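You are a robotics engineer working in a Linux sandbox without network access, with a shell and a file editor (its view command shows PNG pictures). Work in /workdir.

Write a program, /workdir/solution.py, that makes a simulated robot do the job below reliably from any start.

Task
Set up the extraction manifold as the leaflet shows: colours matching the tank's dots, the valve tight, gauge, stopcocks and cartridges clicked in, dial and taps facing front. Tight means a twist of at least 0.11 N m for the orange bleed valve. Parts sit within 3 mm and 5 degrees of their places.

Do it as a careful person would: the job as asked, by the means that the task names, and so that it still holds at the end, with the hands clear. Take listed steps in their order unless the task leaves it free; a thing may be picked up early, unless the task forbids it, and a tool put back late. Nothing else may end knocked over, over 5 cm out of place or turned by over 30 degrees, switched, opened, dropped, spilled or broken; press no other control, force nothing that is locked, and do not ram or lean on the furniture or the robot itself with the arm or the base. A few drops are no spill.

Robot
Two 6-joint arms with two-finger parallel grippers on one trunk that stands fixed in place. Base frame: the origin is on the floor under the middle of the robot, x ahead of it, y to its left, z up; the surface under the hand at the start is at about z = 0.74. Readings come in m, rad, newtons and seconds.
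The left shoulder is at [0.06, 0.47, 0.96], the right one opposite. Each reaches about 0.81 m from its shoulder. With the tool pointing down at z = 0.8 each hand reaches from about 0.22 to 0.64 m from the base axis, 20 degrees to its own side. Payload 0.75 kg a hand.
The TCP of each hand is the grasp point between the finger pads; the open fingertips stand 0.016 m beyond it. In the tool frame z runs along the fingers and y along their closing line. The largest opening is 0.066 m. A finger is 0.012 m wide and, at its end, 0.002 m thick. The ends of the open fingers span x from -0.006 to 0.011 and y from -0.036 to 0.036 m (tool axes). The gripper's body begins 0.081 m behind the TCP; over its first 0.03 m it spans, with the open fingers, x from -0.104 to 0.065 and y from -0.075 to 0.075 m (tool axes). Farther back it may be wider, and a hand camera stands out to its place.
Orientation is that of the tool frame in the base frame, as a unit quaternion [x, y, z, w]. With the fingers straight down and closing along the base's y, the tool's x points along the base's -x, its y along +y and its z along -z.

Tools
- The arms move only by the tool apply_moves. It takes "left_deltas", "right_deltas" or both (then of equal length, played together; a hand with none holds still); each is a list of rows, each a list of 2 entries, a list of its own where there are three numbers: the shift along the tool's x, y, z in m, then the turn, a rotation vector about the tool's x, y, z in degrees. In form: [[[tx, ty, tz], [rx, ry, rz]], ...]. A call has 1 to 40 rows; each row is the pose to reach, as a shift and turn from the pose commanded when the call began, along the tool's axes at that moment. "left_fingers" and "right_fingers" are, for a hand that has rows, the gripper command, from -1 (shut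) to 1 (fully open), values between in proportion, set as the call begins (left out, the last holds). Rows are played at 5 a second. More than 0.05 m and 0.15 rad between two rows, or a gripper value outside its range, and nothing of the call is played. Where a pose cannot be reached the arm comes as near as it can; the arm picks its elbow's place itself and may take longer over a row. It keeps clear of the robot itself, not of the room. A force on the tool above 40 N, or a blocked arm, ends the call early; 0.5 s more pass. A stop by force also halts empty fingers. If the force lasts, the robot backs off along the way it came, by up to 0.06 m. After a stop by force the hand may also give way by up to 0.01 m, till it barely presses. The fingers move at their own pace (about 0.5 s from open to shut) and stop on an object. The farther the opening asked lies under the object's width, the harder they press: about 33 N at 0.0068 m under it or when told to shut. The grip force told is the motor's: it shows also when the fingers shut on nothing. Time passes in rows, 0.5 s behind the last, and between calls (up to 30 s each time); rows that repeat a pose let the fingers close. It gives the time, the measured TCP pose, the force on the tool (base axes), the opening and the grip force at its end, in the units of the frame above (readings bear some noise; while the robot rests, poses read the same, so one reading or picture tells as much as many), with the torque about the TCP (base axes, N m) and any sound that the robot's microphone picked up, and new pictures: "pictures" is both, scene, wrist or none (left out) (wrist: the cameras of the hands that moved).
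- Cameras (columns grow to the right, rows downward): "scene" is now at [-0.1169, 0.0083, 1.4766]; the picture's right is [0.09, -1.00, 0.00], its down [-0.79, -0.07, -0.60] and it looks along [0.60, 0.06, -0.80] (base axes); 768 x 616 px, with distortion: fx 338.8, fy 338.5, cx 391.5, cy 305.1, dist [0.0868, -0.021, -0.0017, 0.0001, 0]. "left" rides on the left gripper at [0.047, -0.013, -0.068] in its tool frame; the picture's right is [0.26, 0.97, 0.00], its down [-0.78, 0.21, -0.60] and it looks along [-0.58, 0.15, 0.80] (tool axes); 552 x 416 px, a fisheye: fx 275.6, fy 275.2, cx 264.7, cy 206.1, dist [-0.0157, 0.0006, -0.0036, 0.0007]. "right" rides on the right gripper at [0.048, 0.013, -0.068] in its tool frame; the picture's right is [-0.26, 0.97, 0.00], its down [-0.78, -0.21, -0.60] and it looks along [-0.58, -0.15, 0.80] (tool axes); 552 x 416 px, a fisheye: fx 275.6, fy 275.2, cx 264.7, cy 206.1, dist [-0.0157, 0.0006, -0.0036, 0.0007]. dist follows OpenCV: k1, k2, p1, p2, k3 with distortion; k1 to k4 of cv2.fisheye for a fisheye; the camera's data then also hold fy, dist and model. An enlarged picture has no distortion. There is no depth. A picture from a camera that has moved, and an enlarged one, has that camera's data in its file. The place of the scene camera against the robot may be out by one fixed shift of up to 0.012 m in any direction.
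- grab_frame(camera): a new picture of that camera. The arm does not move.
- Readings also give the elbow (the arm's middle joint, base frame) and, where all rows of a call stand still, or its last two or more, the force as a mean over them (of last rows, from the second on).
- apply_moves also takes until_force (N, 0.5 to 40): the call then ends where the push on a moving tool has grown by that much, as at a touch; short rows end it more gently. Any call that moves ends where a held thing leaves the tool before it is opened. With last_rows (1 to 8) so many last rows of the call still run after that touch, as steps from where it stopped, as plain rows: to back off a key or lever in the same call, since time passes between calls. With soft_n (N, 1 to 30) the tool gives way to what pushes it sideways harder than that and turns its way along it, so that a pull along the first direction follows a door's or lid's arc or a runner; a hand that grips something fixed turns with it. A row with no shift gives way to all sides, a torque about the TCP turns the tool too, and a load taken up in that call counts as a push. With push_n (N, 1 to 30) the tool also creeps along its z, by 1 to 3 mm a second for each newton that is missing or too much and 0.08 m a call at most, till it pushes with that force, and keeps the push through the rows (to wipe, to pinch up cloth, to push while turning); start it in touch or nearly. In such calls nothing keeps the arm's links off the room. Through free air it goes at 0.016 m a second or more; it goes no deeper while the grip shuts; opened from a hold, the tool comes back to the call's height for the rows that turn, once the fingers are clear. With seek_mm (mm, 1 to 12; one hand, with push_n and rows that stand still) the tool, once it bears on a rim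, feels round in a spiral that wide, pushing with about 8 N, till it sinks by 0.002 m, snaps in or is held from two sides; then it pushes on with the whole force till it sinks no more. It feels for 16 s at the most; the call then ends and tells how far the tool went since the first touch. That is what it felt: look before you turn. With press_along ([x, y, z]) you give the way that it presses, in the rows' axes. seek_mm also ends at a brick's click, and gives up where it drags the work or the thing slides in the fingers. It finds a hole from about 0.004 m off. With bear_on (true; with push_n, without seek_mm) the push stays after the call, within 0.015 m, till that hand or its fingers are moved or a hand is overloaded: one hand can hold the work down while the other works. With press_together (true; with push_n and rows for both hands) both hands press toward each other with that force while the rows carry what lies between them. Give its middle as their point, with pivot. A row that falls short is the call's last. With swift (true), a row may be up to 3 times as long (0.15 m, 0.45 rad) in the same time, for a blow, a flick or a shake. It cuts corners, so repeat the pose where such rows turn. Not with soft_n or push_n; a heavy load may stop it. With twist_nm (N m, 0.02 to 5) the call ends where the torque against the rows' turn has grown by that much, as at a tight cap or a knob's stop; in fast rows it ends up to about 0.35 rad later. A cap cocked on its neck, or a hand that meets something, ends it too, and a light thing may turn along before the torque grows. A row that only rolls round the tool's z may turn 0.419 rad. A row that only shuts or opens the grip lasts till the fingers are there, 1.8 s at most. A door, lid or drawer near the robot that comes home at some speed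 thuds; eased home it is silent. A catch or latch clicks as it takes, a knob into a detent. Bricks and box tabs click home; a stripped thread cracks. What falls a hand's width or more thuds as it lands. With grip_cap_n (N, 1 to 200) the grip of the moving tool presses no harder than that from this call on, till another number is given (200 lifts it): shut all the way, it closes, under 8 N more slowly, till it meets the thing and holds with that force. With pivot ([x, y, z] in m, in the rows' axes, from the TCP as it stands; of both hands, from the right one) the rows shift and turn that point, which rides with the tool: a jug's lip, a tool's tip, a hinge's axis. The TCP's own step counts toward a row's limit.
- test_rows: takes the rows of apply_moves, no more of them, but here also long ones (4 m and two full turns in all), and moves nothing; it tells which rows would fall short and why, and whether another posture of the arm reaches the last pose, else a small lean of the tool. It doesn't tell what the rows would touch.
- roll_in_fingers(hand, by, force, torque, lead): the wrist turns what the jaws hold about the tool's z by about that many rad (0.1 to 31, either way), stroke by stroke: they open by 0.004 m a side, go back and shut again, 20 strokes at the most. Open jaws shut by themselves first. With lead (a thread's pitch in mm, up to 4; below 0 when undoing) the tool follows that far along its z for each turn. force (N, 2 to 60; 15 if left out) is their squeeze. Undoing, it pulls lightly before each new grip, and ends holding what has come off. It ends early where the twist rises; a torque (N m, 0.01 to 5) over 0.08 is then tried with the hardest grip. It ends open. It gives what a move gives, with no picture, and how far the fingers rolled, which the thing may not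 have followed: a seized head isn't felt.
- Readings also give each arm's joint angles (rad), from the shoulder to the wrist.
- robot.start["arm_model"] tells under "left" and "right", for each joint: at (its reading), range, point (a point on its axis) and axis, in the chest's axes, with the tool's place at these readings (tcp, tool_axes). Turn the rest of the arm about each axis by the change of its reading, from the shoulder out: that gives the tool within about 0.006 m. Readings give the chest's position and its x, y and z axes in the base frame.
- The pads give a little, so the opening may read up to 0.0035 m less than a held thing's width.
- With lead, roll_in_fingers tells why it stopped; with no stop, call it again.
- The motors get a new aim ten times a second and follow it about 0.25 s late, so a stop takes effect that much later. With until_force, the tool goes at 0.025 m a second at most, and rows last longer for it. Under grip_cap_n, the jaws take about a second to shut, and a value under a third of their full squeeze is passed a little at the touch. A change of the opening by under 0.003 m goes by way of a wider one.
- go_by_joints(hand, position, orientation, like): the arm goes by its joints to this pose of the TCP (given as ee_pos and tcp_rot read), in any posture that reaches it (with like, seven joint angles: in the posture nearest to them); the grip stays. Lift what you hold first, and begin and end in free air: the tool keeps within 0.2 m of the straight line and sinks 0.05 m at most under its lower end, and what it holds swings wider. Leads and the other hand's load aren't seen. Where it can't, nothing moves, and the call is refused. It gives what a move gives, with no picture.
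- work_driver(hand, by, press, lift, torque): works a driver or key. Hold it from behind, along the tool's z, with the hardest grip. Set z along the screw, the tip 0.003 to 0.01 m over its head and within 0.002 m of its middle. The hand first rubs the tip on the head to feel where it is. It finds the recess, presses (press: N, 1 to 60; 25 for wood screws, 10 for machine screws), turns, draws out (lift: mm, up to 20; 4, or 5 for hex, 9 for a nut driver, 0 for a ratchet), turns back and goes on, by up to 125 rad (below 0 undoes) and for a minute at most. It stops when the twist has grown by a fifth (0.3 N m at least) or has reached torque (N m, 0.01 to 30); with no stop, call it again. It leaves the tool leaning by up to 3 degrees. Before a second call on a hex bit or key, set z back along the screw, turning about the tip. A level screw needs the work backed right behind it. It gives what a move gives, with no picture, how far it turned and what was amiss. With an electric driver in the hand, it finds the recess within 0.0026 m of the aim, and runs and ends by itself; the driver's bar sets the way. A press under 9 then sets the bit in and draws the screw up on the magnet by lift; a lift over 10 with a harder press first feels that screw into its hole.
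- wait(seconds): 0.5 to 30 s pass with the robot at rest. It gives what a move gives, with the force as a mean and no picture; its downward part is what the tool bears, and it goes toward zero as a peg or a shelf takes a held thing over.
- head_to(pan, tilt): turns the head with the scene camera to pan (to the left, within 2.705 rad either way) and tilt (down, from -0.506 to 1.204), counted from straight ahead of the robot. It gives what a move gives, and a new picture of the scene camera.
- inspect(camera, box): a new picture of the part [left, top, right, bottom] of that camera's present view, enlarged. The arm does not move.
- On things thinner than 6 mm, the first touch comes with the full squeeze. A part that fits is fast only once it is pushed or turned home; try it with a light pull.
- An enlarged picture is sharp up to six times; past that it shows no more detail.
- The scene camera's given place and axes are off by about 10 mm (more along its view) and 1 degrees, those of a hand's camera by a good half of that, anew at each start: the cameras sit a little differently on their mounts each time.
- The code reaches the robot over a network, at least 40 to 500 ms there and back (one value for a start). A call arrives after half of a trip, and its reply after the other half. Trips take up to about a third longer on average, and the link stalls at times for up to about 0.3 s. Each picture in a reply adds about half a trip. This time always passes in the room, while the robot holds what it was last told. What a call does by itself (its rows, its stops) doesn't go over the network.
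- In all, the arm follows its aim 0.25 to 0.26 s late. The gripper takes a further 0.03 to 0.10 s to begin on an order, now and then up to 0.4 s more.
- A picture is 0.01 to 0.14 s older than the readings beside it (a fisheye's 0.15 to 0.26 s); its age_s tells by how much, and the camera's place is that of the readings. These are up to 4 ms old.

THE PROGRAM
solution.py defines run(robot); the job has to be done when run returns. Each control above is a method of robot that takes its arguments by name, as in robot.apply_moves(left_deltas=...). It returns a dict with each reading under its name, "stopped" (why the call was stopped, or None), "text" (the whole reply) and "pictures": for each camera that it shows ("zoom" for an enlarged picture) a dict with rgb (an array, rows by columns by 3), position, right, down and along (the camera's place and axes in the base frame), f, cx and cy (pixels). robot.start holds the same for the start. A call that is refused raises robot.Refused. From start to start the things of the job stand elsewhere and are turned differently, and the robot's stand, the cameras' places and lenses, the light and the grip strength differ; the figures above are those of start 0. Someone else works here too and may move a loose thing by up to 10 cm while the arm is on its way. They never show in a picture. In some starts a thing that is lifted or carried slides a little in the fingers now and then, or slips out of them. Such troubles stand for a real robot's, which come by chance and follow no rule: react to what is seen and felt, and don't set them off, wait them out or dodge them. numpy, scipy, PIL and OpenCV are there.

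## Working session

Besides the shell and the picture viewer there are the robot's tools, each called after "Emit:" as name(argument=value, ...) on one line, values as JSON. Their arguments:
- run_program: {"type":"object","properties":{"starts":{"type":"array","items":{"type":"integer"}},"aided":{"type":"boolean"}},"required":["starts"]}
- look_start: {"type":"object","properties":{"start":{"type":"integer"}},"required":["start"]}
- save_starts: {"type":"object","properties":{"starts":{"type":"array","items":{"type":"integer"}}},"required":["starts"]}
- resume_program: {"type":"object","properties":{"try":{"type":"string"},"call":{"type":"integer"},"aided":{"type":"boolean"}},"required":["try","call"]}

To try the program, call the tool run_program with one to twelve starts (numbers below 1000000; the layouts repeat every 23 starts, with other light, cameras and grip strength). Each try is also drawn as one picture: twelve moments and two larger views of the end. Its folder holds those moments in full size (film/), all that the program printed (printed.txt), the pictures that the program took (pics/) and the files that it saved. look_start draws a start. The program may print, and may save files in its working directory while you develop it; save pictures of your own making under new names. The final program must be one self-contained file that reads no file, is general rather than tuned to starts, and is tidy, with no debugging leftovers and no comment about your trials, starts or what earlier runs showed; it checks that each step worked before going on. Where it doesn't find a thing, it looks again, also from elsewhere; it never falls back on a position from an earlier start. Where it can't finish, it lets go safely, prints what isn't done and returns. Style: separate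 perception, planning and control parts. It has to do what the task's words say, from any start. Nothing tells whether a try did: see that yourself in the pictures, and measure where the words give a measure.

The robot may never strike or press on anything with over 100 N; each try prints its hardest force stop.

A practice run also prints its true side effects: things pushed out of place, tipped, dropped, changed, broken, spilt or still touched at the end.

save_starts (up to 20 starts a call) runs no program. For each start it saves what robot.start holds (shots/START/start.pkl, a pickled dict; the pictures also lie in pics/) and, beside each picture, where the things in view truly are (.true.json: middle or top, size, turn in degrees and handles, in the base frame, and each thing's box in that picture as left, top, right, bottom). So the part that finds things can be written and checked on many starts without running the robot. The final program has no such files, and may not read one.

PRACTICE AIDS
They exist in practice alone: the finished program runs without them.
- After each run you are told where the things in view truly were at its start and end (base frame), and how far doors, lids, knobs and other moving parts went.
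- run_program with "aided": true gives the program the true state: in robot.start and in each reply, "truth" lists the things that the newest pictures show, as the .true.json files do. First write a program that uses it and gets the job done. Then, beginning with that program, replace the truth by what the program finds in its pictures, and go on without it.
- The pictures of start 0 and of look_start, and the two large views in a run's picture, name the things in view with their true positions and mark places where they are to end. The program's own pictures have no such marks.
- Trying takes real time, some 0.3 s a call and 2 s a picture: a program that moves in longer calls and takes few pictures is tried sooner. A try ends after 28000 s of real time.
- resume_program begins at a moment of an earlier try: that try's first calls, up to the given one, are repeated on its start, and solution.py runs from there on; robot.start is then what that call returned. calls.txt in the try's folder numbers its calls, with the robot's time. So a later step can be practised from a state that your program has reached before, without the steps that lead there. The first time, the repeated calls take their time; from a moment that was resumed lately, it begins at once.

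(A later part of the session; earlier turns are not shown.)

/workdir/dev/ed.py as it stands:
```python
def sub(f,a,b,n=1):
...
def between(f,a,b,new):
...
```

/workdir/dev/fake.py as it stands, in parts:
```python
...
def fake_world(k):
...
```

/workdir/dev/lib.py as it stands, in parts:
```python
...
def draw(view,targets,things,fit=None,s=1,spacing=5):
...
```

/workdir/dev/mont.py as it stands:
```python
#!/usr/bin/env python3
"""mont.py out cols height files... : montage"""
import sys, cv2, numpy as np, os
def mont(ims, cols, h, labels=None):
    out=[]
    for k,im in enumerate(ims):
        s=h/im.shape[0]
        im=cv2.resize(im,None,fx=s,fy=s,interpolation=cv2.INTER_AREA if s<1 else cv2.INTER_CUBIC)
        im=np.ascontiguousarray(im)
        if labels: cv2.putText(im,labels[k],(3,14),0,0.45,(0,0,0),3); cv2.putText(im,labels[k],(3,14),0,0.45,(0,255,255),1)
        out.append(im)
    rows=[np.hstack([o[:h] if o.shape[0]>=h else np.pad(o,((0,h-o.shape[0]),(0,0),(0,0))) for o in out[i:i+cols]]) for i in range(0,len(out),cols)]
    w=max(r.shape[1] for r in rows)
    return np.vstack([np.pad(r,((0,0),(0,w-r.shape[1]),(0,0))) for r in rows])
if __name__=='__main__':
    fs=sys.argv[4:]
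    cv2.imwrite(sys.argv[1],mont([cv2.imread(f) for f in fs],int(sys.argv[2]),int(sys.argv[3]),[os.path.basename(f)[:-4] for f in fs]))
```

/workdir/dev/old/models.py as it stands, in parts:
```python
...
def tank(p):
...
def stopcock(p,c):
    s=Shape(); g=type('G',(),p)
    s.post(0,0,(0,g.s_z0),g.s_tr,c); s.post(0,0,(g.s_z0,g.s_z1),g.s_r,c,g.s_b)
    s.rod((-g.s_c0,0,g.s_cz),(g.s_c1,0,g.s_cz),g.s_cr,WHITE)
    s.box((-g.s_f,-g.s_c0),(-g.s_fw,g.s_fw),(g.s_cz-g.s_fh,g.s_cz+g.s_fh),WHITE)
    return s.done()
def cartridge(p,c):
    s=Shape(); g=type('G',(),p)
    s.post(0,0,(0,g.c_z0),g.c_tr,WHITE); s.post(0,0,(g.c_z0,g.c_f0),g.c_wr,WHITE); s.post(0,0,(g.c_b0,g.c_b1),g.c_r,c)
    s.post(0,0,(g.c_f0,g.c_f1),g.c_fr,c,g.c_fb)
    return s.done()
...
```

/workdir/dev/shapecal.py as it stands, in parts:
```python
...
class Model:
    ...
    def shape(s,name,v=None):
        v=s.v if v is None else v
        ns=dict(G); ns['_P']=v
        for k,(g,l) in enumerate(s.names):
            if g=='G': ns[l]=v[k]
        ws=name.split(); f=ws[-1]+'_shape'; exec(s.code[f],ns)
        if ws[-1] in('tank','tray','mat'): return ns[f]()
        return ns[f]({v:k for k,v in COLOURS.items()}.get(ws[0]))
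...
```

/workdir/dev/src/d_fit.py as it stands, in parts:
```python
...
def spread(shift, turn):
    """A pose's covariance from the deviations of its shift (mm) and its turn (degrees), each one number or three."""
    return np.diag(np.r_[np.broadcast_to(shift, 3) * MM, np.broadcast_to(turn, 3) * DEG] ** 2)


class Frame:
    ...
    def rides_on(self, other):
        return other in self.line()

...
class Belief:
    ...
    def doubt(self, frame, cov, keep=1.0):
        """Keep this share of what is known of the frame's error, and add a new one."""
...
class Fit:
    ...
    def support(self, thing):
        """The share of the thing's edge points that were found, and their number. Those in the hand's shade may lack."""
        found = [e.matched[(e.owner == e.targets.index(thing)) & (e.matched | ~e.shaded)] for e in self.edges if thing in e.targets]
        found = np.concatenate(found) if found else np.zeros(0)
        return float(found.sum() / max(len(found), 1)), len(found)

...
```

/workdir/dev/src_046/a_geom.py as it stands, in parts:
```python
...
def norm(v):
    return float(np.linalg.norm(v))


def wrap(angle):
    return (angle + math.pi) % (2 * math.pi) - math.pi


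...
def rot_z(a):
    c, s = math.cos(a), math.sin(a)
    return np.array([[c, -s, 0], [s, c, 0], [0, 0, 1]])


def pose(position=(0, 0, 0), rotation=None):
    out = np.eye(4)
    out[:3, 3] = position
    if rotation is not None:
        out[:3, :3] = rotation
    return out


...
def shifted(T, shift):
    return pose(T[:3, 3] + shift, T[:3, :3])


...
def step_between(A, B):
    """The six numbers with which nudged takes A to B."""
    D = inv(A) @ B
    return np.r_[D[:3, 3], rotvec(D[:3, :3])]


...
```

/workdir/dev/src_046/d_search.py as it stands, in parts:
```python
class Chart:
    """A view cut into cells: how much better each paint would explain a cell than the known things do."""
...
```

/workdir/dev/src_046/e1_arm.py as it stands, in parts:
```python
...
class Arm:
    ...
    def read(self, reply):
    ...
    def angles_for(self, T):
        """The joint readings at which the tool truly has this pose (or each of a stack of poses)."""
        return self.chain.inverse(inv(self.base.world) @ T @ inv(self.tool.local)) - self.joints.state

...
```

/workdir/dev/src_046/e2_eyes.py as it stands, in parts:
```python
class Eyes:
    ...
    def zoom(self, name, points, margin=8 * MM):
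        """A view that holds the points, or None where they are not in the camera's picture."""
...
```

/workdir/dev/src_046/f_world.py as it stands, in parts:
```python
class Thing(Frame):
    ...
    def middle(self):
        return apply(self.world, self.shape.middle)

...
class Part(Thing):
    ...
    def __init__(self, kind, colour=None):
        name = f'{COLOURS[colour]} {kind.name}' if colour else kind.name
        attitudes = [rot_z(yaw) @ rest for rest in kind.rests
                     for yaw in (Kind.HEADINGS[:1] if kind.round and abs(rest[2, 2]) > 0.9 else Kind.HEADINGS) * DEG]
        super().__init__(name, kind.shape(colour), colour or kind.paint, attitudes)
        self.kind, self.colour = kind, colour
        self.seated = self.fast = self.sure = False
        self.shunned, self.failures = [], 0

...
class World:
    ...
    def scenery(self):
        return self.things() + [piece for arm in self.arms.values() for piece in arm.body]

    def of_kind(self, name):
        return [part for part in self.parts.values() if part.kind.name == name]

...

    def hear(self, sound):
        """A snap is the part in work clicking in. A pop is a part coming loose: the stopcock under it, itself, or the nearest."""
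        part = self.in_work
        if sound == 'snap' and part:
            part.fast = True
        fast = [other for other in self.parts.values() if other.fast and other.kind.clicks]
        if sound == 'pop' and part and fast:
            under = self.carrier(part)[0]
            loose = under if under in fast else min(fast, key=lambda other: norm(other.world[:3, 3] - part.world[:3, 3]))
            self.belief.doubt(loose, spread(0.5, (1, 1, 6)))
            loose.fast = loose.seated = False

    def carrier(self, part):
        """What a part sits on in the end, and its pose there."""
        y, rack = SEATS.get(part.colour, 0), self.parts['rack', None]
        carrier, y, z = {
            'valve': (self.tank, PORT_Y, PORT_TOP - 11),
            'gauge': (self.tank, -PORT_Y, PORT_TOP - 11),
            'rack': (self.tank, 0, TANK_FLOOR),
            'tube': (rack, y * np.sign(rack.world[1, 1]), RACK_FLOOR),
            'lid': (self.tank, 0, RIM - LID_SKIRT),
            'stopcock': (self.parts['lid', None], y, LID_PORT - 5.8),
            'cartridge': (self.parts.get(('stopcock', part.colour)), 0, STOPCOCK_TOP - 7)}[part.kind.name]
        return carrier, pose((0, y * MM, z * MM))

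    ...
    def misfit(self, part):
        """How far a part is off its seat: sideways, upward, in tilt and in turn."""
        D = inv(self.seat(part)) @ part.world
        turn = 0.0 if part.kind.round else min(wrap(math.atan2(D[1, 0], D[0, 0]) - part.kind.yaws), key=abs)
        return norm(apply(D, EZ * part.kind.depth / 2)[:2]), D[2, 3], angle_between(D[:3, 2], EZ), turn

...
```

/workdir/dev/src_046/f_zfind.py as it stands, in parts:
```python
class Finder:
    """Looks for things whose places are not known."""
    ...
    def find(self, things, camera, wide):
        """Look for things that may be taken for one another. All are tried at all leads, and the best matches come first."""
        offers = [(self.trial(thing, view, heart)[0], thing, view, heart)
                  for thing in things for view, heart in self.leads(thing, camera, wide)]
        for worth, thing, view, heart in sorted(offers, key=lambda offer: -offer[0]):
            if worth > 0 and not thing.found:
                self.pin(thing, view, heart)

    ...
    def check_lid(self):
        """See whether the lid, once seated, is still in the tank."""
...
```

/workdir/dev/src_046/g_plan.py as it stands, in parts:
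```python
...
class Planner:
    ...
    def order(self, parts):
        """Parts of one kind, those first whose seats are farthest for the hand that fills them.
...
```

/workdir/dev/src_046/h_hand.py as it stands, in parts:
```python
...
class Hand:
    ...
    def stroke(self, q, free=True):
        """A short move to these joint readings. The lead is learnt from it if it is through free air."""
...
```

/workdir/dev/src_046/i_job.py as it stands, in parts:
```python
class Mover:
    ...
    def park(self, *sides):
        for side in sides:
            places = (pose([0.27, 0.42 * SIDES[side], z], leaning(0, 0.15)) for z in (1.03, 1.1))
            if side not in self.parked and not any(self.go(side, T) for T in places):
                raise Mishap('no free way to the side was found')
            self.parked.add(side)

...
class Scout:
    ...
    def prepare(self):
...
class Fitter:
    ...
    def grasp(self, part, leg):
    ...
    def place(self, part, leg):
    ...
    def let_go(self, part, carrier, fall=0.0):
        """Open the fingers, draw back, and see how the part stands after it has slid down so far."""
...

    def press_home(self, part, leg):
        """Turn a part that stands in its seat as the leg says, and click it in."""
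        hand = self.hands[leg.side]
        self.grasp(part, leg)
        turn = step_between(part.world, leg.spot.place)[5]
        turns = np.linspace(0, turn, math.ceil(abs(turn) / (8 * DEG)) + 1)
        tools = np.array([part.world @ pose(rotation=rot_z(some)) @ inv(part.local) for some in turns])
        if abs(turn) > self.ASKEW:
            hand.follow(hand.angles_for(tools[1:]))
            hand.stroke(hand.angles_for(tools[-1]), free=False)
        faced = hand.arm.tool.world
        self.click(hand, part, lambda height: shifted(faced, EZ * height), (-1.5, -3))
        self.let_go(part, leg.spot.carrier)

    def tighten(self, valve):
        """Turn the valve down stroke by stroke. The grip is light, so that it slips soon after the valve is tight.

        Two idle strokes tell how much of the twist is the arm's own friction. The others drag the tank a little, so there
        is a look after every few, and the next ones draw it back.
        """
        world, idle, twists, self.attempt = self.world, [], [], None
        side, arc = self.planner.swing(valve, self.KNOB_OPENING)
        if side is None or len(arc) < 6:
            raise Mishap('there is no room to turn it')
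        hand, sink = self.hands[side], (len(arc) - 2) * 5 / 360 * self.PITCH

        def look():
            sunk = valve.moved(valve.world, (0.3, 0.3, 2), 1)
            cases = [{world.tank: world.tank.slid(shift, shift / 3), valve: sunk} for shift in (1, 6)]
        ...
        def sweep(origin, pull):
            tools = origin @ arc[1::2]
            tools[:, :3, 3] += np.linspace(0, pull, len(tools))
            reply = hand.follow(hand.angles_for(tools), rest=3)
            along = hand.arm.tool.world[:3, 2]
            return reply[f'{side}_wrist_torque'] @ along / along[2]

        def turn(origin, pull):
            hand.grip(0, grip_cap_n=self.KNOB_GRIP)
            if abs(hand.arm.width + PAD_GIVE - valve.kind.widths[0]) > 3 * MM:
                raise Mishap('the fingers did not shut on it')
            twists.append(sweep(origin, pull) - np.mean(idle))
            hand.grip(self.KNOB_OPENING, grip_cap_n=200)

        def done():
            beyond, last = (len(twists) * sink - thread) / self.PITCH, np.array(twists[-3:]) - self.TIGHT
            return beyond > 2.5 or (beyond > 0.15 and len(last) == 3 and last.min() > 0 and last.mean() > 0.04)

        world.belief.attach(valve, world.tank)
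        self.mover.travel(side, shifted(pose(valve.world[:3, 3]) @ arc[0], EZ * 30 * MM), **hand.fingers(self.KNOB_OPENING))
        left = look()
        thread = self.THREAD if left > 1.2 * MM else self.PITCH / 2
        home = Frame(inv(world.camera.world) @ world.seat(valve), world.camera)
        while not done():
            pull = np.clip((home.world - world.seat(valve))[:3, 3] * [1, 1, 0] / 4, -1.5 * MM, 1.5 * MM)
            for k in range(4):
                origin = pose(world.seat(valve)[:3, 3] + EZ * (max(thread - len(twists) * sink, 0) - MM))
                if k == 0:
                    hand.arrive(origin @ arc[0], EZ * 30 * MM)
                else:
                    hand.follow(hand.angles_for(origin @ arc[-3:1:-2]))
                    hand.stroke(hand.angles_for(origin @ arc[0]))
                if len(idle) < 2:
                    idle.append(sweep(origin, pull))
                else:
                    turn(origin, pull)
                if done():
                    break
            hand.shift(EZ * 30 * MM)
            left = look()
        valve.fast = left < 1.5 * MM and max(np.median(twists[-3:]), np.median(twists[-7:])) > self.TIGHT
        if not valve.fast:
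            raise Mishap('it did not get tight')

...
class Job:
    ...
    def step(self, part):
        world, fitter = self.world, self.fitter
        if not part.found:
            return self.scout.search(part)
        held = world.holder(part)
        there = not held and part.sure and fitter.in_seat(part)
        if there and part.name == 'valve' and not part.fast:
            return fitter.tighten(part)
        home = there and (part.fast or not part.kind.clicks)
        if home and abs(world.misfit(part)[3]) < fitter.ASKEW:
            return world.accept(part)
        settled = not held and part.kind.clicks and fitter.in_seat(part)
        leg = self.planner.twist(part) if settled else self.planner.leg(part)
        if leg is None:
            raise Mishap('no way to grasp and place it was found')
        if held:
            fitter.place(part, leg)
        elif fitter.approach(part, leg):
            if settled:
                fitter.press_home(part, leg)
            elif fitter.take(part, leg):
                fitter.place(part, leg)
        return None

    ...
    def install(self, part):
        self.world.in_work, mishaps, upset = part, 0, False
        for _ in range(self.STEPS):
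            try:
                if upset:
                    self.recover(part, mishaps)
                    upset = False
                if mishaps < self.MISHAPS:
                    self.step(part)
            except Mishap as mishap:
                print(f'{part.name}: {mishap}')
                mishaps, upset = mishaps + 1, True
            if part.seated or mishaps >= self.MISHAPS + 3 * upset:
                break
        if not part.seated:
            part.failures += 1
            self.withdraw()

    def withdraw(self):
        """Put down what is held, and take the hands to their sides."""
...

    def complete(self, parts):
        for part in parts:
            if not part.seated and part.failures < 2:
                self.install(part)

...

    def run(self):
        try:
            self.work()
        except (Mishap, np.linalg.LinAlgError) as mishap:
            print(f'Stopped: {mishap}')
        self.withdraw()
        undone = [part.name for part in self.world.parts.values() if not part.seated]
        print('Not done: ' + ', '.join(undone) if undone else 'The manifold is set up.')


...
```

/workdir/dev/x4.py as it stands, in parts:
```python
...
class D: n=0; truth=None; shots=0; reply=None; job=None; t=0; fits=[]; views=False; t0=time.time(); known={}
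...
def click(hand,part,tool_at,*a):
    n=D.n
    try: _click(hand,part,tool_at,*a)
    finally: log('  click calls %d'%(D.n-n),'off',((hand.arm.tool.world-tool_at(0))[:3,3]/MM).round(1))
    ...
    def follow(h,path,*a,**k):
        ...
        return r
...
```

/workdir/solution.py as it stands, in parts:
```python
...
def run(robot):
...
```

```bash
cd /workdir; cat dev/ed.py; PYTHONPATH=dev python3 - <<'E'
from ed import *
between('f_world','    def hear(self, sound):','    def carrier(self, part):','''    def mate(self, part):
        """The cartridge of a stopcock, or the stopcock of a cartridge."""
        return self.parts.get(({'stopcock': 'cartridge', 'cartridge': 'stopcock'}.get(part.kind.name), part.colour))

    def hear(self, sound):
        """A snap is the part in work clicking in, or else its mate. A pop is the nearest part coming loose, likeliest a stopcock."""
        part = self.in_work
        if sound == 'snap' and part:
            (self.mate(part) or part if part.fast else part).fast = True
        fast = [other for other in self.parts.values() if other.fast and other.kind.clicks]
        if sound == 'pop' and part and fast:
            loose = min(fast, key=lambda other: norm((other.world - part.world)[:2, 3]) + 20 * MM * other.kind.round)
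            self.belief.doubt(loose, spread(0.5, (1, 1, 6)))
            loose.fast, loose.seated, loose.popped = False, False, True

    def blame_mate(self, part):
        """A part does not click, though it is home. If one of the pair has popped, the loose one is its mate."""
        mate = self.mate(part)
        if mate and mate.fast and (part.popped or mate.popped) and (mate.rides_on(part) or part.kind.round):
            part.fast, mate.fast, mate.seated = True, False, False

''')
sub('f_world','''        self.seated = self.fast = self.sure = False
        self.shunned, self.failures = [], 0''','''        self.seated = self.fast = self.sure = self.popped = False
        self.shunned, self.failures, self.twists, self.lag = [], 0, 0, 0.0''')
between('i_job','    def press_home(self, part, leg):','    def tighten(self, valve):','''    def faces_front(self, part):
        """Whether a dial or a tap is turned well enough. The more it has been twisted, the less is asked."""
        return abs(self.world.misfit(part)[3]) < self.ASKEW + min(part.twists, 4) * 0.3 * DEG

    def press_home(self, part, leg):
        """Turn a part that stands in its seat as the leg says, and click it in. It may lag the fingers as it did last time."""
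        world, hand = self.world, self.hands[leg.side]
        before, turn = world.misfit(part)[3], step_between(part.world, leg.spot.place)[5]
        turn = 0.0 if self.faces_front(part) else turn + np.sign(turn) * part.lag
        self.grasp(part, leg)
        if turn:
            turns = np.linspace(0, turn, math.ceil(abs(turn) / (8 * DEG)) + 1)[1:]
            angles = hand.angles_for(np.array([part.world @ pose(rotation=rot_z(some)) @ inv(part.local) for some in turns]))
            hand.follow(angles)
            hand.stroke(angles[-1], free=False)
            part.twists += 1
        faced = hand.arm.tool.world
        try:
            self.click(hand, part, lambda height: shifted(faced, EZ * height), (-1.5, -3))
        except Mishap:
            world.blame_mate(part)
            raise
        self.let_go(part, leg.spot.carrier)
        part.lag = float(np.clip(0.7 * np.sign(turn) * wrap(before + turn - world.misfit(part)[3]), 0, 8 * DEG))

''')
sub('i_job',"if home and abs(world.misfit(part)[3]) < fitter.ASKEW:","if home and fitter.faces_front(part):")
sub('i_job','''        Two idle strokes tell how much of the twist is the arm's own friction. The others drag the tank a little, so there
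        is a look after every few, and the next ones draw it back.
        """
        world, idle, twists, self.attempt = self.world, [], [], None''','''        Two idle strokes, and those while it still runs freely, tell how much of the twist is the arm's own friction. The
        strokes drag the tank a little, so there is a look after every few, and the next ones draw it back.
        """
        world, idle, torques, self.attempt = self.world, [], [], None''')
sub('i_job',"twists.append(sweep(origin, pull) - np.mean(idle))","torques.append(sweep(origin, pull))")
sub('i_job','''        def done():
            beyond, last = (len(twists) * sink - thread) / self.PITCH, np.array(twists[-3:]) - self.TIGHT
            return beyond > 2.5 or (beyond > 0.15 and len(last) == 3 and last.min() > 0 and last.mean() > 0.04)
''','''        def twists(count):
            return np.array(torques[-count:]) - np.median(idle + torques[:max(int((thread - 1.5 * MM) / sink), 0)])

        def done():
            beyond = (len(torques) * sink - thread) / self.PITCH
            firm = beyond > 0.15 and len(torques) > 2 and twists(3).min() > self.TIGHT and twists(3).mean() > self.TIGHT + 0.04
            return firm or beyond > 2.5
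''')
sub('i_job',"max(thread - len(twists) * sink, 0)","max(thread - len(torques) * sink, 0)")
sub('i_job',"max(np.median(twists[-3:]), np.median(twists[-7:])) > self.TIGHT","max(np.median(twists(3)), np.median(twists(7))) > self.TIGHT")
sub('i_job','''        if not part.seated:
            part.failures += 1
            self.withdraw()
''','''        part.failures = 0 if part.seated else part.failures + 1
        if not part.seated:
            self.withdraw()
''')
between('i_job','    def complete(self, parts):','    def run(self):','''    def complete(self, parts, failures):
        """Install the parts that are not seated, and any that come loose meanwhile, unless they have failed so often."""
        for part in parts * 4:
            if not part.seated and part.failures < failures:
                self.install(part)

    def work(self):
        self.scout.prepare()
        begun = []
        for name in self.ORDER:
            for part in self.planner.order(self.world.of_kind(name)):
                begun.insert(0, part)
                self.complete(begun, 1)
            self.complete(begun, 2)
            if not all(part.seated for part in begun):
                return
        self.mover.park(*SIDES)
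        self.scout.finder.check_lid()
        self.complete(begun, 2)

''')
E
dev/build /tmp/s.py; grep -n "rides_on" -A4 dev/src/*.py | head -30; sed -n 150,200p dev/x4.py
```

```text
def sub(f,a,b,n=1):
    s=open('/workdir/dev/src/'+f.removesuffix('.py')+'.py').read(); assert s.count(a)>=1,(f,a); open('/workdir/dev/src/'+f.removesuffix('.py')+'.py','w').write(s.replace(a,b) if n==0 else s.replace(a,b,n))
def between(f,a,b,new):
    p='/workdir/dev/src/'+f.removesuffix('.py')+'.py'; s=open(p).read(); i=s.index(a); j=s.index(b,i); open(p,'w').write(s[:i]+new+s[j:])
2669 /tmp/s.py
12 lines over 130, longest 139
dev/src/d_fit.py:64:    def rides_on(self, other):
dev/src/d_fit.py-65-        return other in self.line()
dev/src/d_fit.py-66-
dev/src/d_fit.py-67-    def nudge(self, step):
dev/src/d_fit.py-68-        self.state = nudged(self.state, step)
--
dev/src/d_fit.py:322:            sign = np.array([t.rides_on(frame) for t in self.targets], float)[self.owner] - self.view.camera.rides_on(frame)
dev/src/d_fit.py-323-            own = pull @ T[:3, :3]
dev/src/d_fit.py-324-            columns.append(sign[:, None] * np.hstack([own, np.cross(apply(inv(T), self.points), own)]) @ frame.gain())
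dev/src/d_fit.py-325-        return np.hstack(columns)
dev/src/d_fit.py-326-
--
dev/src/f_world.py:87:        return [part for part in self.parts.values() if part is not thing and part.rides_on(thing)]
dev/src/f_world.py-88-
dev/src/f_world.py-89-    def stuck(self, part):
dev/src/f_world.py-90-        """Whether a part must stay in its seat: it is fast there, or a cartridge is fast on it."""
dev/src/f_world.py-91-        return part.fast or (part.kind.clicks and bool(self.riders(part)))
--
dev/src/f_world.py:134:        if mate and mate.fast and (part.popped or mate.popped) and (mate.rides_on(part) or part.kind.round):
dev/src/f_world.py-135-            part.fast, mate.fast, mate.seated = True, False, False
dev/src/f_world.py-136-
dev/src/f_world.py-137-    def carrier(self, part):
dev/src/f_world.py-138-        """What a part sits on in the end, and its pose there."""
        for f in glob.glob('/workdir/runs/%s/dumps.txt'%r):
            d=f[:-9]; times={l.split()[0]:float(l.split()[1]) for l in open(d+'calls.txt') if l[:1].isdigit()}
            for l in open(f):
                name,n=l.split()
                if abs(times.get(n,-99)-robot.start['t'])<6:
                    j,_=pickle.load(open(d+name,'rb'))
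                    if all(norm(a.angles-np.array(robot.start[h+'_joint angles'])[Chain.USED])<0.02 for h,a in j.world.arms.items()):
                        log('RESUME',d,name,n); return go(robot,d+name)
    log('no dump for',robot.start['t'])
def truths(*words):
    return ' | '.join('%s z%.0f y%.0f t%.0f'%(t['name'].replace('extraction ','')[:10],t['centre'][2]*1000,t['yaw'],t['tilt']) for t in D.truth or [] if any(w in t['name'] for w in words) and t['centre'][2]>0.85)
```

```bash
cd /workdir; cat dev/t_find.py; cat dev/src/d_search.py; sed -n 1,150p dev/src/d_fit.py
```

```text
exec(open('/workdir/dev/fake.py').read())
V=os.environ.get('V','')
def yaw_of(T):
    R=T[:3,:3]; return (math.atan2(R[1,0],R[0,0]) if abs(R[2,2])>.9 else math.atan2(R[1,2],R[0,2]))/DEG
_fit,_trial=Finder.fit,Finder.trial; rec={}; ims=[]
def fit(s,thing,view,place):
    f=_fit(s,thing,view,place); rec[thing]=f.support(thing)[0]
    if V and V in thing.name:
        print('      fit',thing.middle().round(3),'tilt %.0f yaw %.0f'%(angle_between(place[:3,2],EZ)/DEG,yaw_of(place)),'sup %.2f/%d'%f.support(thing),len(ims))
        cv2.imwrite('/tmp/v%d.png'%len(ims),draw(view,[thing],s.world.scenery(),f)); ims.append('/tmp/v%d.png'%len(ims))
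    return f
def trial(s,thing,view,point,last=None):
    b=_trial(s,thing,view,point,last); offers.setdefault(thing,[]).append(b[0])
    if V and V in thing.name: print('    trial',point.round(3),'%.0f'%b[0])
    return b
Finder.fit,Finder.trial=fit,trial
for k in [int(a) for a in sys.argv[1:]] or KS:
    r,w=fake_world(k); F=Finder(w); t0=time.time(); offers={}
    F.survey()
    ps={part_of(w,n):t for n,t in r.truth.items()}
    E={p:p.middle()-t['centre'] for p,t in ps.items() if p.found}; bias=np.median([e for p,e in E.items() if not p.bulky],0)
    print('==',k,'%.0fs'%(time.time()-t0),'pics',r.n,'bias',(bias/MM).round(0),*['%s %s'%(t.name,'%.2f'%rec[t] if t.found else 'NO') for t in (w.tank,w.tray,w.mat)],'min sup %.2f'%min(rec[p] for p in ps if p.found),'gauge',np.round(offers.get(w.parts['gauge',None],[])))
    for p,t in ps.items():
        if not p.found: print('  MISSING',p.name); continue
        e=(E[p]-bias*(not p.bulky))/MM; tilt=angle_between(p.world[:3,2],EZ)/DEG; dy=wrap((yaw_of(p.world)-90-t['yaw'])*DEG)/DEG
        if p.kind.name=='rack': dy=(dy+90)%180-90
        if norm(e)>(45 if p.bulky else 5) or abs(tilt-t['tilt'])>6 or (abs(dy)>12 and not p.kind.round and t['tilt']<20): print('  ',p.name,'err',e.round(0),'tilt %.0f/%d'%(tilt,t['tilt']),'dyaw %.0f'%dy,'%.2f'%rec[p],np.round(offers[p]))
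    sys.stdout.flush()
if ims: os.system('python3 /workdir/dev/mont.py /tmp/m.png 6 300 '+' '.join(ims[:24]))


class Chart:
    """A view cut into cells: how much better each paint would explain a cell than the known things do."""

    def __init__(self, view, things, cell):
        self.view = view
        self.size = np.maximum(view.size // cell, 1).astype(int)
        self.cell = view.size / self.size
        self.grid = self.pixels(np.mgrid[:self.size[1], :self.size[0]][::-1].transpose(1, 2, 0))
        self.rays = view.rays(self.grid)
        depth, paint, _ = view.cast(things, self.grid.reshape(-1, 2))
        self.depth, paint = depth.reshape(self.size[::-1]), paint.reshape(self.size[::-1])
        rgb = cv2.resize(view.image, tuple(2 * self.size if cell > 2.5 else self.size), interpolation=cv2.INTER_AREA)
        scores, light = paint_scores(rgb), rgb.max(2) + 0.01
        glare = scores[..., WHITE] * ramp(light, 0.45, 0.55) * ramp((rgb[..., 2] - rgb[..., 0]) / light, 0.07, 0.15)
        scores[..., TABLE] = np.maximum(scores[..., TABLE], glare) * ramp(light, 0.24, 0.33)
        scores[..., WHITE] -= glare
        expected = (paint[..., None] == PAINTS).astype(np.uint8)
        board = paint == GREY
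        if board.sum() > 50:
            shade = light / np.median(cv2.resize(light, tuple(self.size))[board])
            bright, dark = ramp(shade, 1.1, 1.28), ramp(shade, 0.88, 0.68)
            scores[..., WHITE] = np.maximum(scores[..., WHITE], bright * scores[..., GREY])
            scores[..., BLACK] = scores[..., GLOSSY] * ramp(shade, 0.62, 0.38)
            scores[..., GLOSSY] *= 0.3 + 0.7 * dark
            scores[..., GREY] *= 1 - 0.9 * np.maximum(bright, dark)
            holders = view.camera.world[2, 3] + self.rays[..., 2] * self.depth > TABLE_TOP + BOARD + MM
            expected[board & holders, GLOSSY] = 1
        scores[..., VAGUE] = 1 - scores[..., RED:ORANGE + 1].max(2, keepdims=True)
        self.scores = cv2.resize(scores, tuple(self.size), interpolation=cv2.INTER_AREA)
        explained = np.einsum('yxp,yxp->yx', self.scores, cv2.dilate(expected, np.ones((3, 3), np.uint8)))
        rim = np.ones((2 * math.ceil(0.02 * view.f / self.cell[0]) + 1,) * 2, np.uint8)
        explained += self.scores[..., ROBOT] * cv2.dilate(expected[..., ROBOT], rim)
        self.gains = (self.scores.transpose(2, 0, 1) - np.minimum(explained, 1)) * np.isfinite(self.depth)
        self.gains[BRASS] = np.maximum(self.gains[BRASS], self.scores[..., GLOSSY] - 1)
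        self.gains[GLOSSY] = 0.6 * np.maximum(self.gains[GLOSSY], self.scores[..., GREY] - 1)

    def pixels(self, cells):
        return (cells + 0.5) * self.cell - 0.5

    def span(self, length, point):
        """How many cells a length covers at a point."""
        return length * self.view.f / self.cell[0] / norm(point - self.view.camera.world[:3, 3])

    def table(self):
        """The pose and the half sides of the table as far as it is seen."""
        blue = cv2.morphologyEx((self.scores[..., TABLE] > 0.6).astype(np.uint8), cv2.MORPH_OPEN, np.ones((3, 3), np.uint8))
        outline = max(cv2.findContours(blue, cv2.RETR_EXTERNAL, cv2.CHAIN_APPROX_SIMPLE)[0], key=cv2.contourArea)
        points = self.view.at_height(self.pixels(outline[:, 0]), TABLE_TOP)
        middle, sides, turn = cv2.minAreaRect((points[:, :2] / MM).astype(np.float32))
        return pose(np.r_[np.multiply(middle, MM), TABLE_TOP], rot_z(turn * DEG)), np.divide(sides, 2)

    def spots(self, thing, allowed):
        """Pixels round which much of the thing's main paint is unexplained, the best first."""
        gain = np.maximum(self.gains[thing.paint], 0) * (self.rays[..., 2] < -0.2)
        some = gain > 0.05
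        floor = self.view.at_height(self.grid[some], TABLE_TOP + thing.shape.middle[2])
        inside = allowed(floor)
        if not inside.any():
            return []
        gain[some] *= inside
        reach = self.span(thing.shape.reach, np.median(floor[inside], axis=0))
        heat, found = cv2.GaussianBlur(gain, (0, 0), max(0.25 * reach, 0.7)), []
        least = max(0.05, 0.15 * heat.max())
        while len(found) < 10 and heat.max() > least:
            cell = cv2.minMaxLoc(heat)[3]
            cv2.circle(heat, cell, math.ceil(0.8 * reach), 0, -1)
            found.append(self.pixels(np.array(cell)))
        return found

    def rate(self, thing, place, slide=0.0):
        """How much a thing at this place, or slid by so much, explains: in all, as a share of itself; and the place."""
        camera, shape, middle = self.view.camera.world, thing.shape, apply(place, thing.shape.middle)
        if (middle - camera[:3, 3]) @ camera[:3, 2] < 0.02:
            return 0.0, 0.0, place
        halo, steps = (math.ceil(self.span(length, middle)) for length in (2 * MM + 0.04 * shape.reach, slide))
        pixels = self.view.project(np.vstack([middle, apply(place, shape.hull)]))
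        low = np.clip(np.floor(pixels.min(0) / self.cell) - halo - 1, 0, self.size).astype(int)
        high = np.clip(np.ceil(pixels.max(0) / self.cell) + halo + 1, 0, self.size).astype(int)
        if (high - low < 3).any():
            return 0.0, 0.0, place
        window = np.s_[low[1]:high[1], low[0]:high[0]]
        depth, paint = shape.cast(apply(inv(place), camera[:3, 3]), self.rays[window].reshape(-1, 3) @ place[:3, :3])
        depth, paint = depth.reshape(high[1] - low[1], -1), paint.reshape(high[1] - low[1], -1)
        body = np.isfinite(depth).astype(np.uint8)
        ring = cv2.dilate(body, np.ones((2 * halo + 3,) * 2, np.uint8)) - cv2.dilate(body, np.ones((3, 3), np.uint8))
        paint[(body == 0) | (paint == HOLE) | ((depth > self.depth[window] + 2 * MM) & (steps <= 2))] = UNKNOWN
        first, last = np.maximum(low - steps, 0), np.minimum(high + steps, self.size)
        around = np.s_[first[1]:last[1], first[0]:last[0]]
        unhidden = self.depth[around] > norm(middle - camera[:3, 3]) - shape.reach
        total = -cv2.matchTemplate(np.maximum(self.gains[thing.paint][around], 0) * unhidden, ring.astype(np.float32), cv2.TM_CCORR)
        areas = np.bincount(paint.ravel(), minlength=len(PAINTS)) * (PAINTS != UNKNOWN)
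        weights = np.where(np.isin(PAINTS, list(COLOURS)) & thing.bulky, 4.0, 1.0)
        for each in np.flatnonzero(areas):
            mask = (paint == each).astype(np.float32)
            total += weights[each] * cv2.matchTemplate(self.gains[each][around] * unhidden, mask, cv2.TM_CCORR)
        _, best, _, at = cv2.minMaxLoc(total)
        moved = self.view.at_height(pixels[0] + (first + at - low) * self.cell, middle[2]) - middle
        return best, best / (areas @ weights + 10), shifted(place, moved if steps else 0)


# ======================================================================================
# Perception: fitting shapes to pictures
# ======================================================================================


def ramp(value, low, high):
    return np.clip((value - low) / (high - low), 0, 1)


def paint_scores(rgb, slack=1.0):
    """How much each pixel (0 to 1) looks like each paint, which is the last index. With slack, paler and darker ones do too."""
    hsv = cv2.cvtColor(np.ascontiguousarray(rgb, np.float32), cv2.COLOR_RGB2HSV)
    hue, sat, val = hsv[..., 0], hsv[..., 1], hsv[..., 2]
    vivid, bright = sat * slack, val * slack

    def hue_near(middle, sure, possible):
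        return ramp(np.abs((hue - middle + 180) % 360 - 180), possible, sure)

    lit = ramp(bright, 0.10, 0.18)
    out = np.empty(hue.shape + PAINTS.shape, np.float32)
    out[..., UNKNOWN] = out[..., HOLE] = out[..., GLASS] = 1
    out[..., RED] = hue_near(356, 11, 19) * ramp(vivid, 0.3, 0.5) * lit
    out[..., ORANGE] = hue_near(21, 8, 15) * ramp(vivid, 0.35, 0.55) * lit
    out[..., LIT_ORANGE] = hue_near(21, 10, 17) * ramp(vivid, 0.15, 0.3) * lit
    out[..., YELLOW] = hue_near(46, 9, 16) * ramp(vivid, 0.3, 0.5) * lit
    out[..., BRASS] = hue_near(42, 13, 22) * ramp(vivid, 0.3, 0.5) * ramp(bright, 0.06, 0.14)
    out[..., GREEN] = hue_near(135, 20, 33) * ramp(vivid, 0.25, 0.45) * lit
    out[..., BLUE] = hue_near(225, 10, 17) * ramp(sat, 0.25, 0.55) * lit
    out[..., WHITE] = ramp(sat, 0.32, 0.2) * ramp(bright, 0.35, 0.6)
    out[..., BLACK] = out[..., ROBOT] = ramp(val, 0.42, 0.24) * ramp(sat * val, 0.14, 0.07)
    out[..., GLOSSY] = ramp(val, 0.6, 0.4) * ramp(sat * val, 0.14, 0.07)
    out[..., GREY] = ramp(sat, 0.32, 0.2) * ramp(val, 0.68, 0.55) * ramp(bright, 0.08, 0.16)
    out[..., MINT] = np.maximum(hue_near(140, 40, 65) * ramp(sat, 0.4, 0.28), ramp(sat, 0.2, 0.1)) * ramp(bright * slack, 0.35, 0.5)
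    out[..., TABLE] = hue_near(209, 14, 25) * ramp(vivid, 0.12, 0.22) * ramp(sat, 0.68, 0.55)
    return out


def spread(shift, turn):
    """A pose's covariance from the deviations of its shift (mm) and its turn (degrees), each one number or three."""
    return np.diag(np.r_[np.broadcast_to(shift, 3) * MM, np.broadcast_to(turn, 3) * DEG] ** 2)


class Frame:
    """A pose that rides on a parent. A thing is a frame with a shape."""

    def __init__(self, local=None, parent=None, shape=None):
        self.state = np.eye(4) if local is None else local.copy()
        self.parent, self.shape = parent, shape

    @property
    def local(self):
        return self.state

    @property
    def world(self):
        return self.local if self.parent is None else self.parent.world @ self.local

    def line(self):
        """This frame and all that it rides on."""
        return [self] + (self.parent.line() if self.parent else [])

    def rides_on(self, other):
        return other in self.line()

    def nudge(self, step):
        self.state = nudged(self.state, step)

    def gain(self):
        """The frame's shift and turn, in its own axes, for each number of a nudge."""
        return np.eye(6)


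class Joints(Frame):
    """The tool's pose by an arm's joint readings. What is unsure here are the readings' offsets."""

    def __init__(self, chain, parent):
        super().__init__(parent=parent)
        self.chain, self.state, self.angles, self._known = chain, np.zeros(6), np.zeros(6), (None, None)

    @property
    def local(self):
        q = self.angles + self.state
        if not np.array_equal(q, self._known[0]):
            self._known = q, self.chain.forward(q)
        return self._known[1]

    def nudge(self, step):
        self.state = self.state + step

    def gain(self):
        return np.kron(np.eye(2), self.local[:3, :3].T) @ self.chain.jacobian(self.angles + self.state)


class Belief:
    """How unsure the frames are, all together: one covariance with six rows for each."""

    def __init__(self):
        self.frames, self.cov = [], np.zeros((0, 0))

    def rows(self, frames):
        return np.array([6 * self.frames.index(f) + k for f in frames for k in range(6)], int)

    def doubt(self, frame, cov, keep=1.0):
        """Keep this share of what is known of the frame's error, and add a new one."""
        if frame not in self.frames:
            self.frames.append(frame)
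            self.cov = np.pad(self.cov, (0, 6))
        rows = self.rows([frame])
        self.cov[rows] *= keep
        self.cov[:, rows] *= keep
        self.cov[np.ix_(rows, rows)] += cov

    def _sway(self, carrier, place):
        """How a place that rides on the carrier moves, in its own axes, with each of the unsure numbers."""
        out = np.zeros((6, len(self.cov)))
        for frame in carrier.line() if carrier else []:
            if frame in self.frames:
                out[:, self.rows([frame])] = carry(frame.world, place) @ frame.gain()
        return out

    def between(self, frame, other, place):
        """The covariance of a place on the frame as seen from the other frame."""
        sway = self._sway(frame, place) - self._sway(other, place)
        return sway @ self.cov @ sway.T

    def attach(self, frame, parent):
        """Let the frame ride on another parent from now on, without moving it."""
        place = frame.world
        change = np.eye(len(self.cov))
        change[self.rows([frame])] = self._sway(frame, place) - self._sway(parent, place)
        self.cov = change @ self.cov @ change.T
        frame.state, frame.parent = (inv(parent.world) @ place if parent else place), parent

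    def learn(self, frames, step, cov):
        """These frames were nudged by the step and are now as sure as cov says; let the others follow."""
        rows = self.rows(frames)
        before = self.cov[np.ix_(rows, rows)]
        gain = np.linalg.solve(before, self.cov[rows]).T
        for frame, follow in zip(self.frames, (gain @ step).reshape(-1, 6)):
            if frame not in frames:
                frame.nudge(follow)
        self.cov = self.cov - gain @ (before - cov) @ gain.T
        self.cov = (self.cov + self.cov.T) / 2

    def observe(self, frame, other, place, wanted, noise):
        """Learn that a place on the frame lies as wanted, seen from the other frame, within the noise."""
        sway = self._sway(frame, place) - self._sway(other, place)
        gain = self.cov @ sway.T @ np.linalg.inv(sway @ self.cov @ sway.T + noise)
```

```bash
cd /workdir; PYTHONPATH=dev python3 - <<'E'
from ed import *
between('f_world','    def mate(self, part):','    def carrier(self, part):','''    def mate(self, part):
        """The cartridge that is on a stopcock, or the stopcock that is under a cartridge; else None."""
        mate = self.parts.get(({'stopcock': 'cartridge', 'cartridge': 'stopcock'}.get(part.kind.name), part.colour))
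        return mate if mate and norm((mate.world - part.world)[:2, 3]) < 10 * MM else None

    def hear(self, sound):
        """A snap is the part in work clicking in, or else its mate. A pop is the nearest part coming loose, likeliest a stopcock."""
        part = self.in_work
        if sound == 'snap' and part:
            (part.fast and self.mate(part) or part).fast = True
        fast = [other for other in self.parts.values() if other.fast and other.kind.clicks]
        if sound == 'pop' and part and fast:
            loose = min(fast, key=lambda other: norm((other.world - part.world)[:2, 3]) + 20 * MM * other.kind.round)
            self.belief.doubt(loose, spread(0.5, (1, 1, 6)))
            loose.fast, loose.seated, loose.popped = False, False, True

    def blame_mate(self, part):
        """A part does not click, though it is home. If one of the pair has popped, the loose one is its mate."""
        mate = self.mate(part)
        if mate and mate.fast and (part.popped or mate.popped):
            part.fast, mate.fast, mate.seated = True, False, False

''')
E
export OPENBLAS_NUM_THREADS=1; (V=gauge python3 dev/t_find.py 76 > /tmp/g.txt 2>&1; cp /tmp/m.png /tmp/mg.png) & (cat dev/t_wide.py; cat dev/fake.py | head -40); wait; cat /tmp/g.txt
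```

```text
"""Paint maps of a run's wide survey view."""
import sys; sys.path.insert(0,'/workdir/dev')
import x4; from x4 import *
def pic(f):
    p=json.load(open(f[:-4]+'.json')); p['rgb']=cv2.imread(f)[:,:,::-1].copy(); return p
out=[]
for run in sys.argv[1:]:
    d='/workdir/runs/'+run; j,n=pickle.load(open(d+'/valve.pkl','rb')); w=j.world
    fs=sorted(glob.glob(d+'/pics/0[0-4]*_zoom.png')); ps=[pic(f) for f in fs]
    p=[p for p in ps if 430<p['f']<640][0]; v=View(p,w.camera,w.eyes.balances['scene']).crop(w.tank.world[:3,3]+np.array([[-0.22,-0.56,0],[-0.22,0.56,0],[0.25,0,0.08]]),.008)
    for t in [w.tray,w.mat,*w.parts.values()]: t.found=False
    c=Chart(v,w.scenery(),3); print(run,'balance',w.eyes.balances['scene'].round(2))
    im=(v.image[:,:,::-1]*255).clip(0,255).astype(np.uint8); g=lambda k:cv2.resize((c.gains[k].clip(0,1)*255).astype(np.uint8),im.shape[1::-1],interpolation=0)
    cv2.imwrite('/tmp/v%d.png'%len(out),np.hstack([im,np.dstack([g(BLACK),g(WHITE),g(GREY)])])); out.append('/tmp/v%d.png'%len(out))
    hsv=cv2.cvtColor(v.image,cv2.COLOR_RGB2HSV)
    for name,t in (('lid',w.parts['lid',None]),): pass
os.system('python3 /workdir/dev/mont.py /tmp/m.png 2 300 '+' '.join(out))
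"""Offline scene camera from mosaics."""
exec(open('/workdir/dev/lib.py').read())
KS=[76,78,102,73,117,120,47,49,50,53,56,79,0,24,2,3,4,5,29,7,31,32,33,34]
class FakeRobot:
    class Refused(Exception): pass
    def __init__(s,k):
        m=s.m=pickle.load(open('/workdir/mosaics/%d.pkl'%k,'rb')); s.start=m['start']; s.whole=m['whole']; s.truth=m['truth']; s.n=0
        w=s.whole; s.K=np.array([[w['f'],0,w['cx']-.5],[0,w['fy'],w['cy']-.5],[0,0,1]]); s.F=w['f']*6
        a,b=s.undist([[0,0],[768,616]]); lo=np.array([-1.05,-.62]); hi=np.array([1.05,.62]); s.c=-lo*s.F; size=((hi-lo)*s.F).astype(int)
        fn='/tmp/big%d.npy'%k
        if os.path.exists(fn): s.big=np.load(fn); return
        Kn=np.array([[s.F,0,s.c[0]],[0,s.F,s.c[1]],[0,0,1]])
        mx,my=cv2.initUndistortRectifyMap(s.K,w['dist'],None,Kn,tuple(size),cv2.CV_32FC1); big=cv2.remap(w['rgb'],mx,my,cv2.INTER_CUBIC)
        for t in m['tiles']:
            im=cv2.imdecode(t['rgb'],1); q=s.F/t['f']; A=np.array([[q,0,s.c[0]-q*(t['cx']-.5)],[0,q,s.c[1]-q*(t['cy']-.5)]])
            mask=np.zeros(im.shape[:2],np.uint8); mask[6:-6,6:-6]=1
            wi=cv2.warpAffine(im,A,tuple(size),flags=cv2.INTER_CUBIC); wm=cv2.warpAffine(mask,A,tuple(size),flags=cv2.INTER_NEAREST)>0; big[wm]=wi[wm]
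        s.big=big; np.save(fn,big)
    def undist(s,px): return cv2.undistortPoints(np.array(px,float).reshape(-1,1,2)-.5,s.K,s.whole['dist']).reshape(-1,2)
    def inspect(s,camera,box):
        s.n+=1; l,t,r,b=box; xm,ym=(l+r)/2,(t+b)/2
        p=s.undist([[l,ym],[r,ym],[xm,t],[xm,b]]); lo=np.array([p[0,0],p[2,1]]); hi=np.array([p[1,0],p[3,1]])
        f=min(768/(hi-lo)[0],616/(hi-lo)[1],s.F*1.02); size=((hi-lo)*f).round().astype(int); c=-lo*f
        q=f/s.F; src=s.big if q>.7 else cv2.GaussianBlur(s.big,(0,0),.35/q)
        im=cv2.warpAffine(src,np.array([[q,0,c[0]-.5-q*s.c[0]],[0,q,c[1]-.5-q*s.c[1]]]),tuple(size),flags=cv2.INTER_LINEAR)
        return dict(text='',pictures=dict(zoom=dict({k:s.whole[k] for k in ('position','right','down','along')},rgb=im,f=f,cx=c[0],cy=c[1])))
def part_of(w,name):
    ws=name.split(); col={v:k for k,v in COLOURS.items()}.get(ws[0]); return w.parts.get((ws[-1],col))
def fake_world(k):
    r=FakeRobot(k); link=Link(r); w=World(link)
    for a in w.arms.values():
        a.joints.angles=a.chain.inverse(pose([0.27,0.42*SIDES[a.side],1.03],leaning(0,0.15))); T=a.chain.forward(a.angles)
        a.read({a.side+'_joint angles':np.insert(a.angles,2,0),a.side+'_ee_pos':T[:3,3],a.side+'_tcp_rot':Rotation.from_matrix(T[:3,:3]).as_quat(),a.side+'_gripper_width':.066})
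    w.put(w.camera,camera_pose(r.whole),spread((9,9,18),0.7))
    w.eyes.balances['scene'] = w.eyes.zoom('scene', Finder.FIELD).balance([w.table]); Finder(w).chart_table()
    return r,w
      fit [0.348 0.523 0.747] tilt 90 yaw -135 sup 0.08/76 0
      fit [0.338 0.498 0.77 ] tilt 0 yaw 45 sup 0.10/87 1
      fit [0.349 0.519 0.749] tilt 90 yaw -165 sup 0.06/81 2
      fit [0.355 0.517 0.749] tilt 90 yaw -105 sup 0.08/79 3
    trial [0.352 0.515 0.754] 0
      fit [0.349 0.44  0.77 ] tilt 0 yaw 30 sup 0.10/89 4
      fit [0.364 0.439 0.77 ] tilt 0 yaw 60 sup 0.12/86 5
      fit [0.368 0.453 0.756] tilt 63 yaw -60 sup 0.31/75 6
      fit [0.379 0.456 0.75 ] tilt 90 yaw -150 sup 0.10/78 7
    trial [0.375 0.454 0.754] 0
      fit [0.352 0.463 0.77 ] tilt 0 yaw 30 sup 0.08/88 8
      fit [0.355 0.462 0.77 ] tilt 0 yaw 60 sup 0.09/86 9
      fit [0.352 0.518 0.748] tilt 90 yaw -105 sup 0.08/79 10
      fit [0.366 0.494 0.748] tilt 90 yaw -135 sup 0.04/75 11
    trial [0.36  0.493 0.754] 0
      fit [0.407 0.327 0.77 ] tilt 0 yaw 90 sup 0.07/96 12
      fit [0.421 0.34  0.757] tilt 63 yaw -165 sup 0.23/77 13
      fit [0.412 0.319 0.77 ] tilt 0 yaw 60 sup 0.13/83 14
      fit [0.409 0.319 0.77 ] tilt 0 yaw 30 sup 0.14/83 15
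    trial [0.425 0.329 0.754] 0
      fit [0.347 0.462 0.77 ] tilt 0 yaw 45 sup 0.09/88 16
      fit [0.353 0.518 0.746] tilt 90 yaw -105 sup 0.07/76 17
      fit [0.363 0.495 0.749] tilt 90 yaw -135 sup 0.07/76 18
      fit [0.354 0.461 0.77 ] tilt 0 yaw 15 sup 0.05/86 19
    trial [0.36  0.493 0.754] 0
      fit [0.348 0.523 0.749] tilt 90 yaw -135 sup 0.08/78 20
      fit [0.338 0.498 0.77 ] tilt 0 yaw 45 sup 0.09/86 21
      fit [0.351 0.519 0.75 ] tilt 90 yaw -165 sup 0.06/82 22
      fit [0.338 0.5   0.77 ] tilt 0 yaw 15 sup 0.10/86 23
    trial [0.352 0.514 0.754] 0
      fit [0.348 0.439 0.77 ] tilt 0 yaw 30 sup 0.10/89 24
      fit [0.36  0.441 0.77 ] tilt 0 yaw 60 sup 0.09/87 25
      fit [0.379 0.457 0.749] tilt 90 yaw -135 sup 0.08/72 26
      fit [0.367 0.454 0.753] tilt 63 yaw -60 sup 0.23/71 27
    trial [0.373 0.455 0.754] 0
      fit [0.407 0.327 0.77 ] tilt 0 yaw 90 sup 0.09/96 28
      fit [0.421 0.339 0.757] tilt 63 yaw -165 sup 0.23/77 29
      fit [0.409 0.32  0.77 ] tilt 0 yaw 45 sup 0.11/84 30
      fit [0.415 0.331 0.755] tilt 63 yaw -30 sup 0.15/82 31
    trial [0.424 0.327 0.754] 0
== 76 84s pics 18 bias [ 8. -4. -1.] tank 0.99 tray 0.78 mat NO min sup 0.57 gauge [0 0 0 0 0 0 0 0]
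  MISSING gauge
```

```bash
cd /workdir; export OPENBLAS_NUM_THREADS=1; cat > dev/t_mat.py <<'E'
exec(open('/workdir/dev/fake.py').read())
ims=[]
_fit=Finder.fit
def fit(s,thing,view,place):
    f=_fit(s,thing,view,place)
    if thing.name=='mat':
        print('      fit',place[:3,3].round(3),thing.middle().round(3),'yaw %.0f'%(math.atan2(place[1,0],place[0,0])/DEG),'sup %.2f/%d'%f.support(thing))
        cv2.imwrite('/tmp/v%d.png'%len(ims),draw(view,[thing],s.world.scenery(),f)); ims.append('/tmp/v%d.png'%len(ims))
    return f
Finder.fit=fit
_g=Finder.guesses
def g(s,chart,thing,*a):
    r=_g(s,chart,thing,*a)
    if thing.name=='mat': print('   guess',[(round(x[0]),round(x[1],2),x[2][:2,3].round(2).tolist(),round(math.atan2(x[2][1,0],x[2][0,0])/DEG)) for x in r[:3]])
    return r
Finder.guesses=g
for k in map(int,sys.argv[1:]):
    r,w=fake_world(k); F=Finder(w)
    F.find([w.tank],'scene',w.eyes.zoom('scene',F.FIELD)); w.back.found=True
    wide=w.eyes.zoom('scene',w.tank.world[:3, 3] + [[-0.22, -0.56, 0], [-0.22, 0.56, 0], [0.25, 0, 0.08]])
    for grp in (w.of_kind('lid'),w.of_kind('rack'),[w.tray]): F.find(grp,'scene',wide)
    c=Chart(wide,w.scenery(),3); im=(wide.image[:,:,::-1]*255).clip(0,255).astype(np.uint8); gg=lambda k:cv2.resize((c.gains[k].clip(0,1)*255).astype(np.uint8),im.shape[1::-1],interpolation=0)
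    cv2.imwrite('/tmp/v%d.png'%len(ims),im); ims.append('/tmp/v%d.png'%len(ims)); cv2.imwrite('/tmp/v%d.png'%len(ims),np.dstack([gg(BLACK),gg(WHITE),gg(GREY)])); ims.append('/tmp/v%d.png'%len(ims))
    F.find([w.mat],'scene',wide); print(k,w.mat.found,w.tank.world[:3,3])
os.system('python3 /workdir/dev/mont.py /tmp/m.png 2 300 '+' '.join(ims[:8]))
E
python3 dev/t_mat.py 76
```

```text
   guess [(24, np.float64(0.02), [0.48, 0.45], 20), (-66, np.float64(-0.04), [0.49, 0.46], 30), (-112, np.float64(-0.07), [0.48, 0.45], 10)]
   guess [(24, np.float64(0.02), [0.48, 0.45], 20), (-64, np.float64(-0.04), [0.49, 0.46], 30), (-112, np.float64(-0.07), [0.48, 0.45], 10)]
76 False [0.494  0.0517 0.7406]
```

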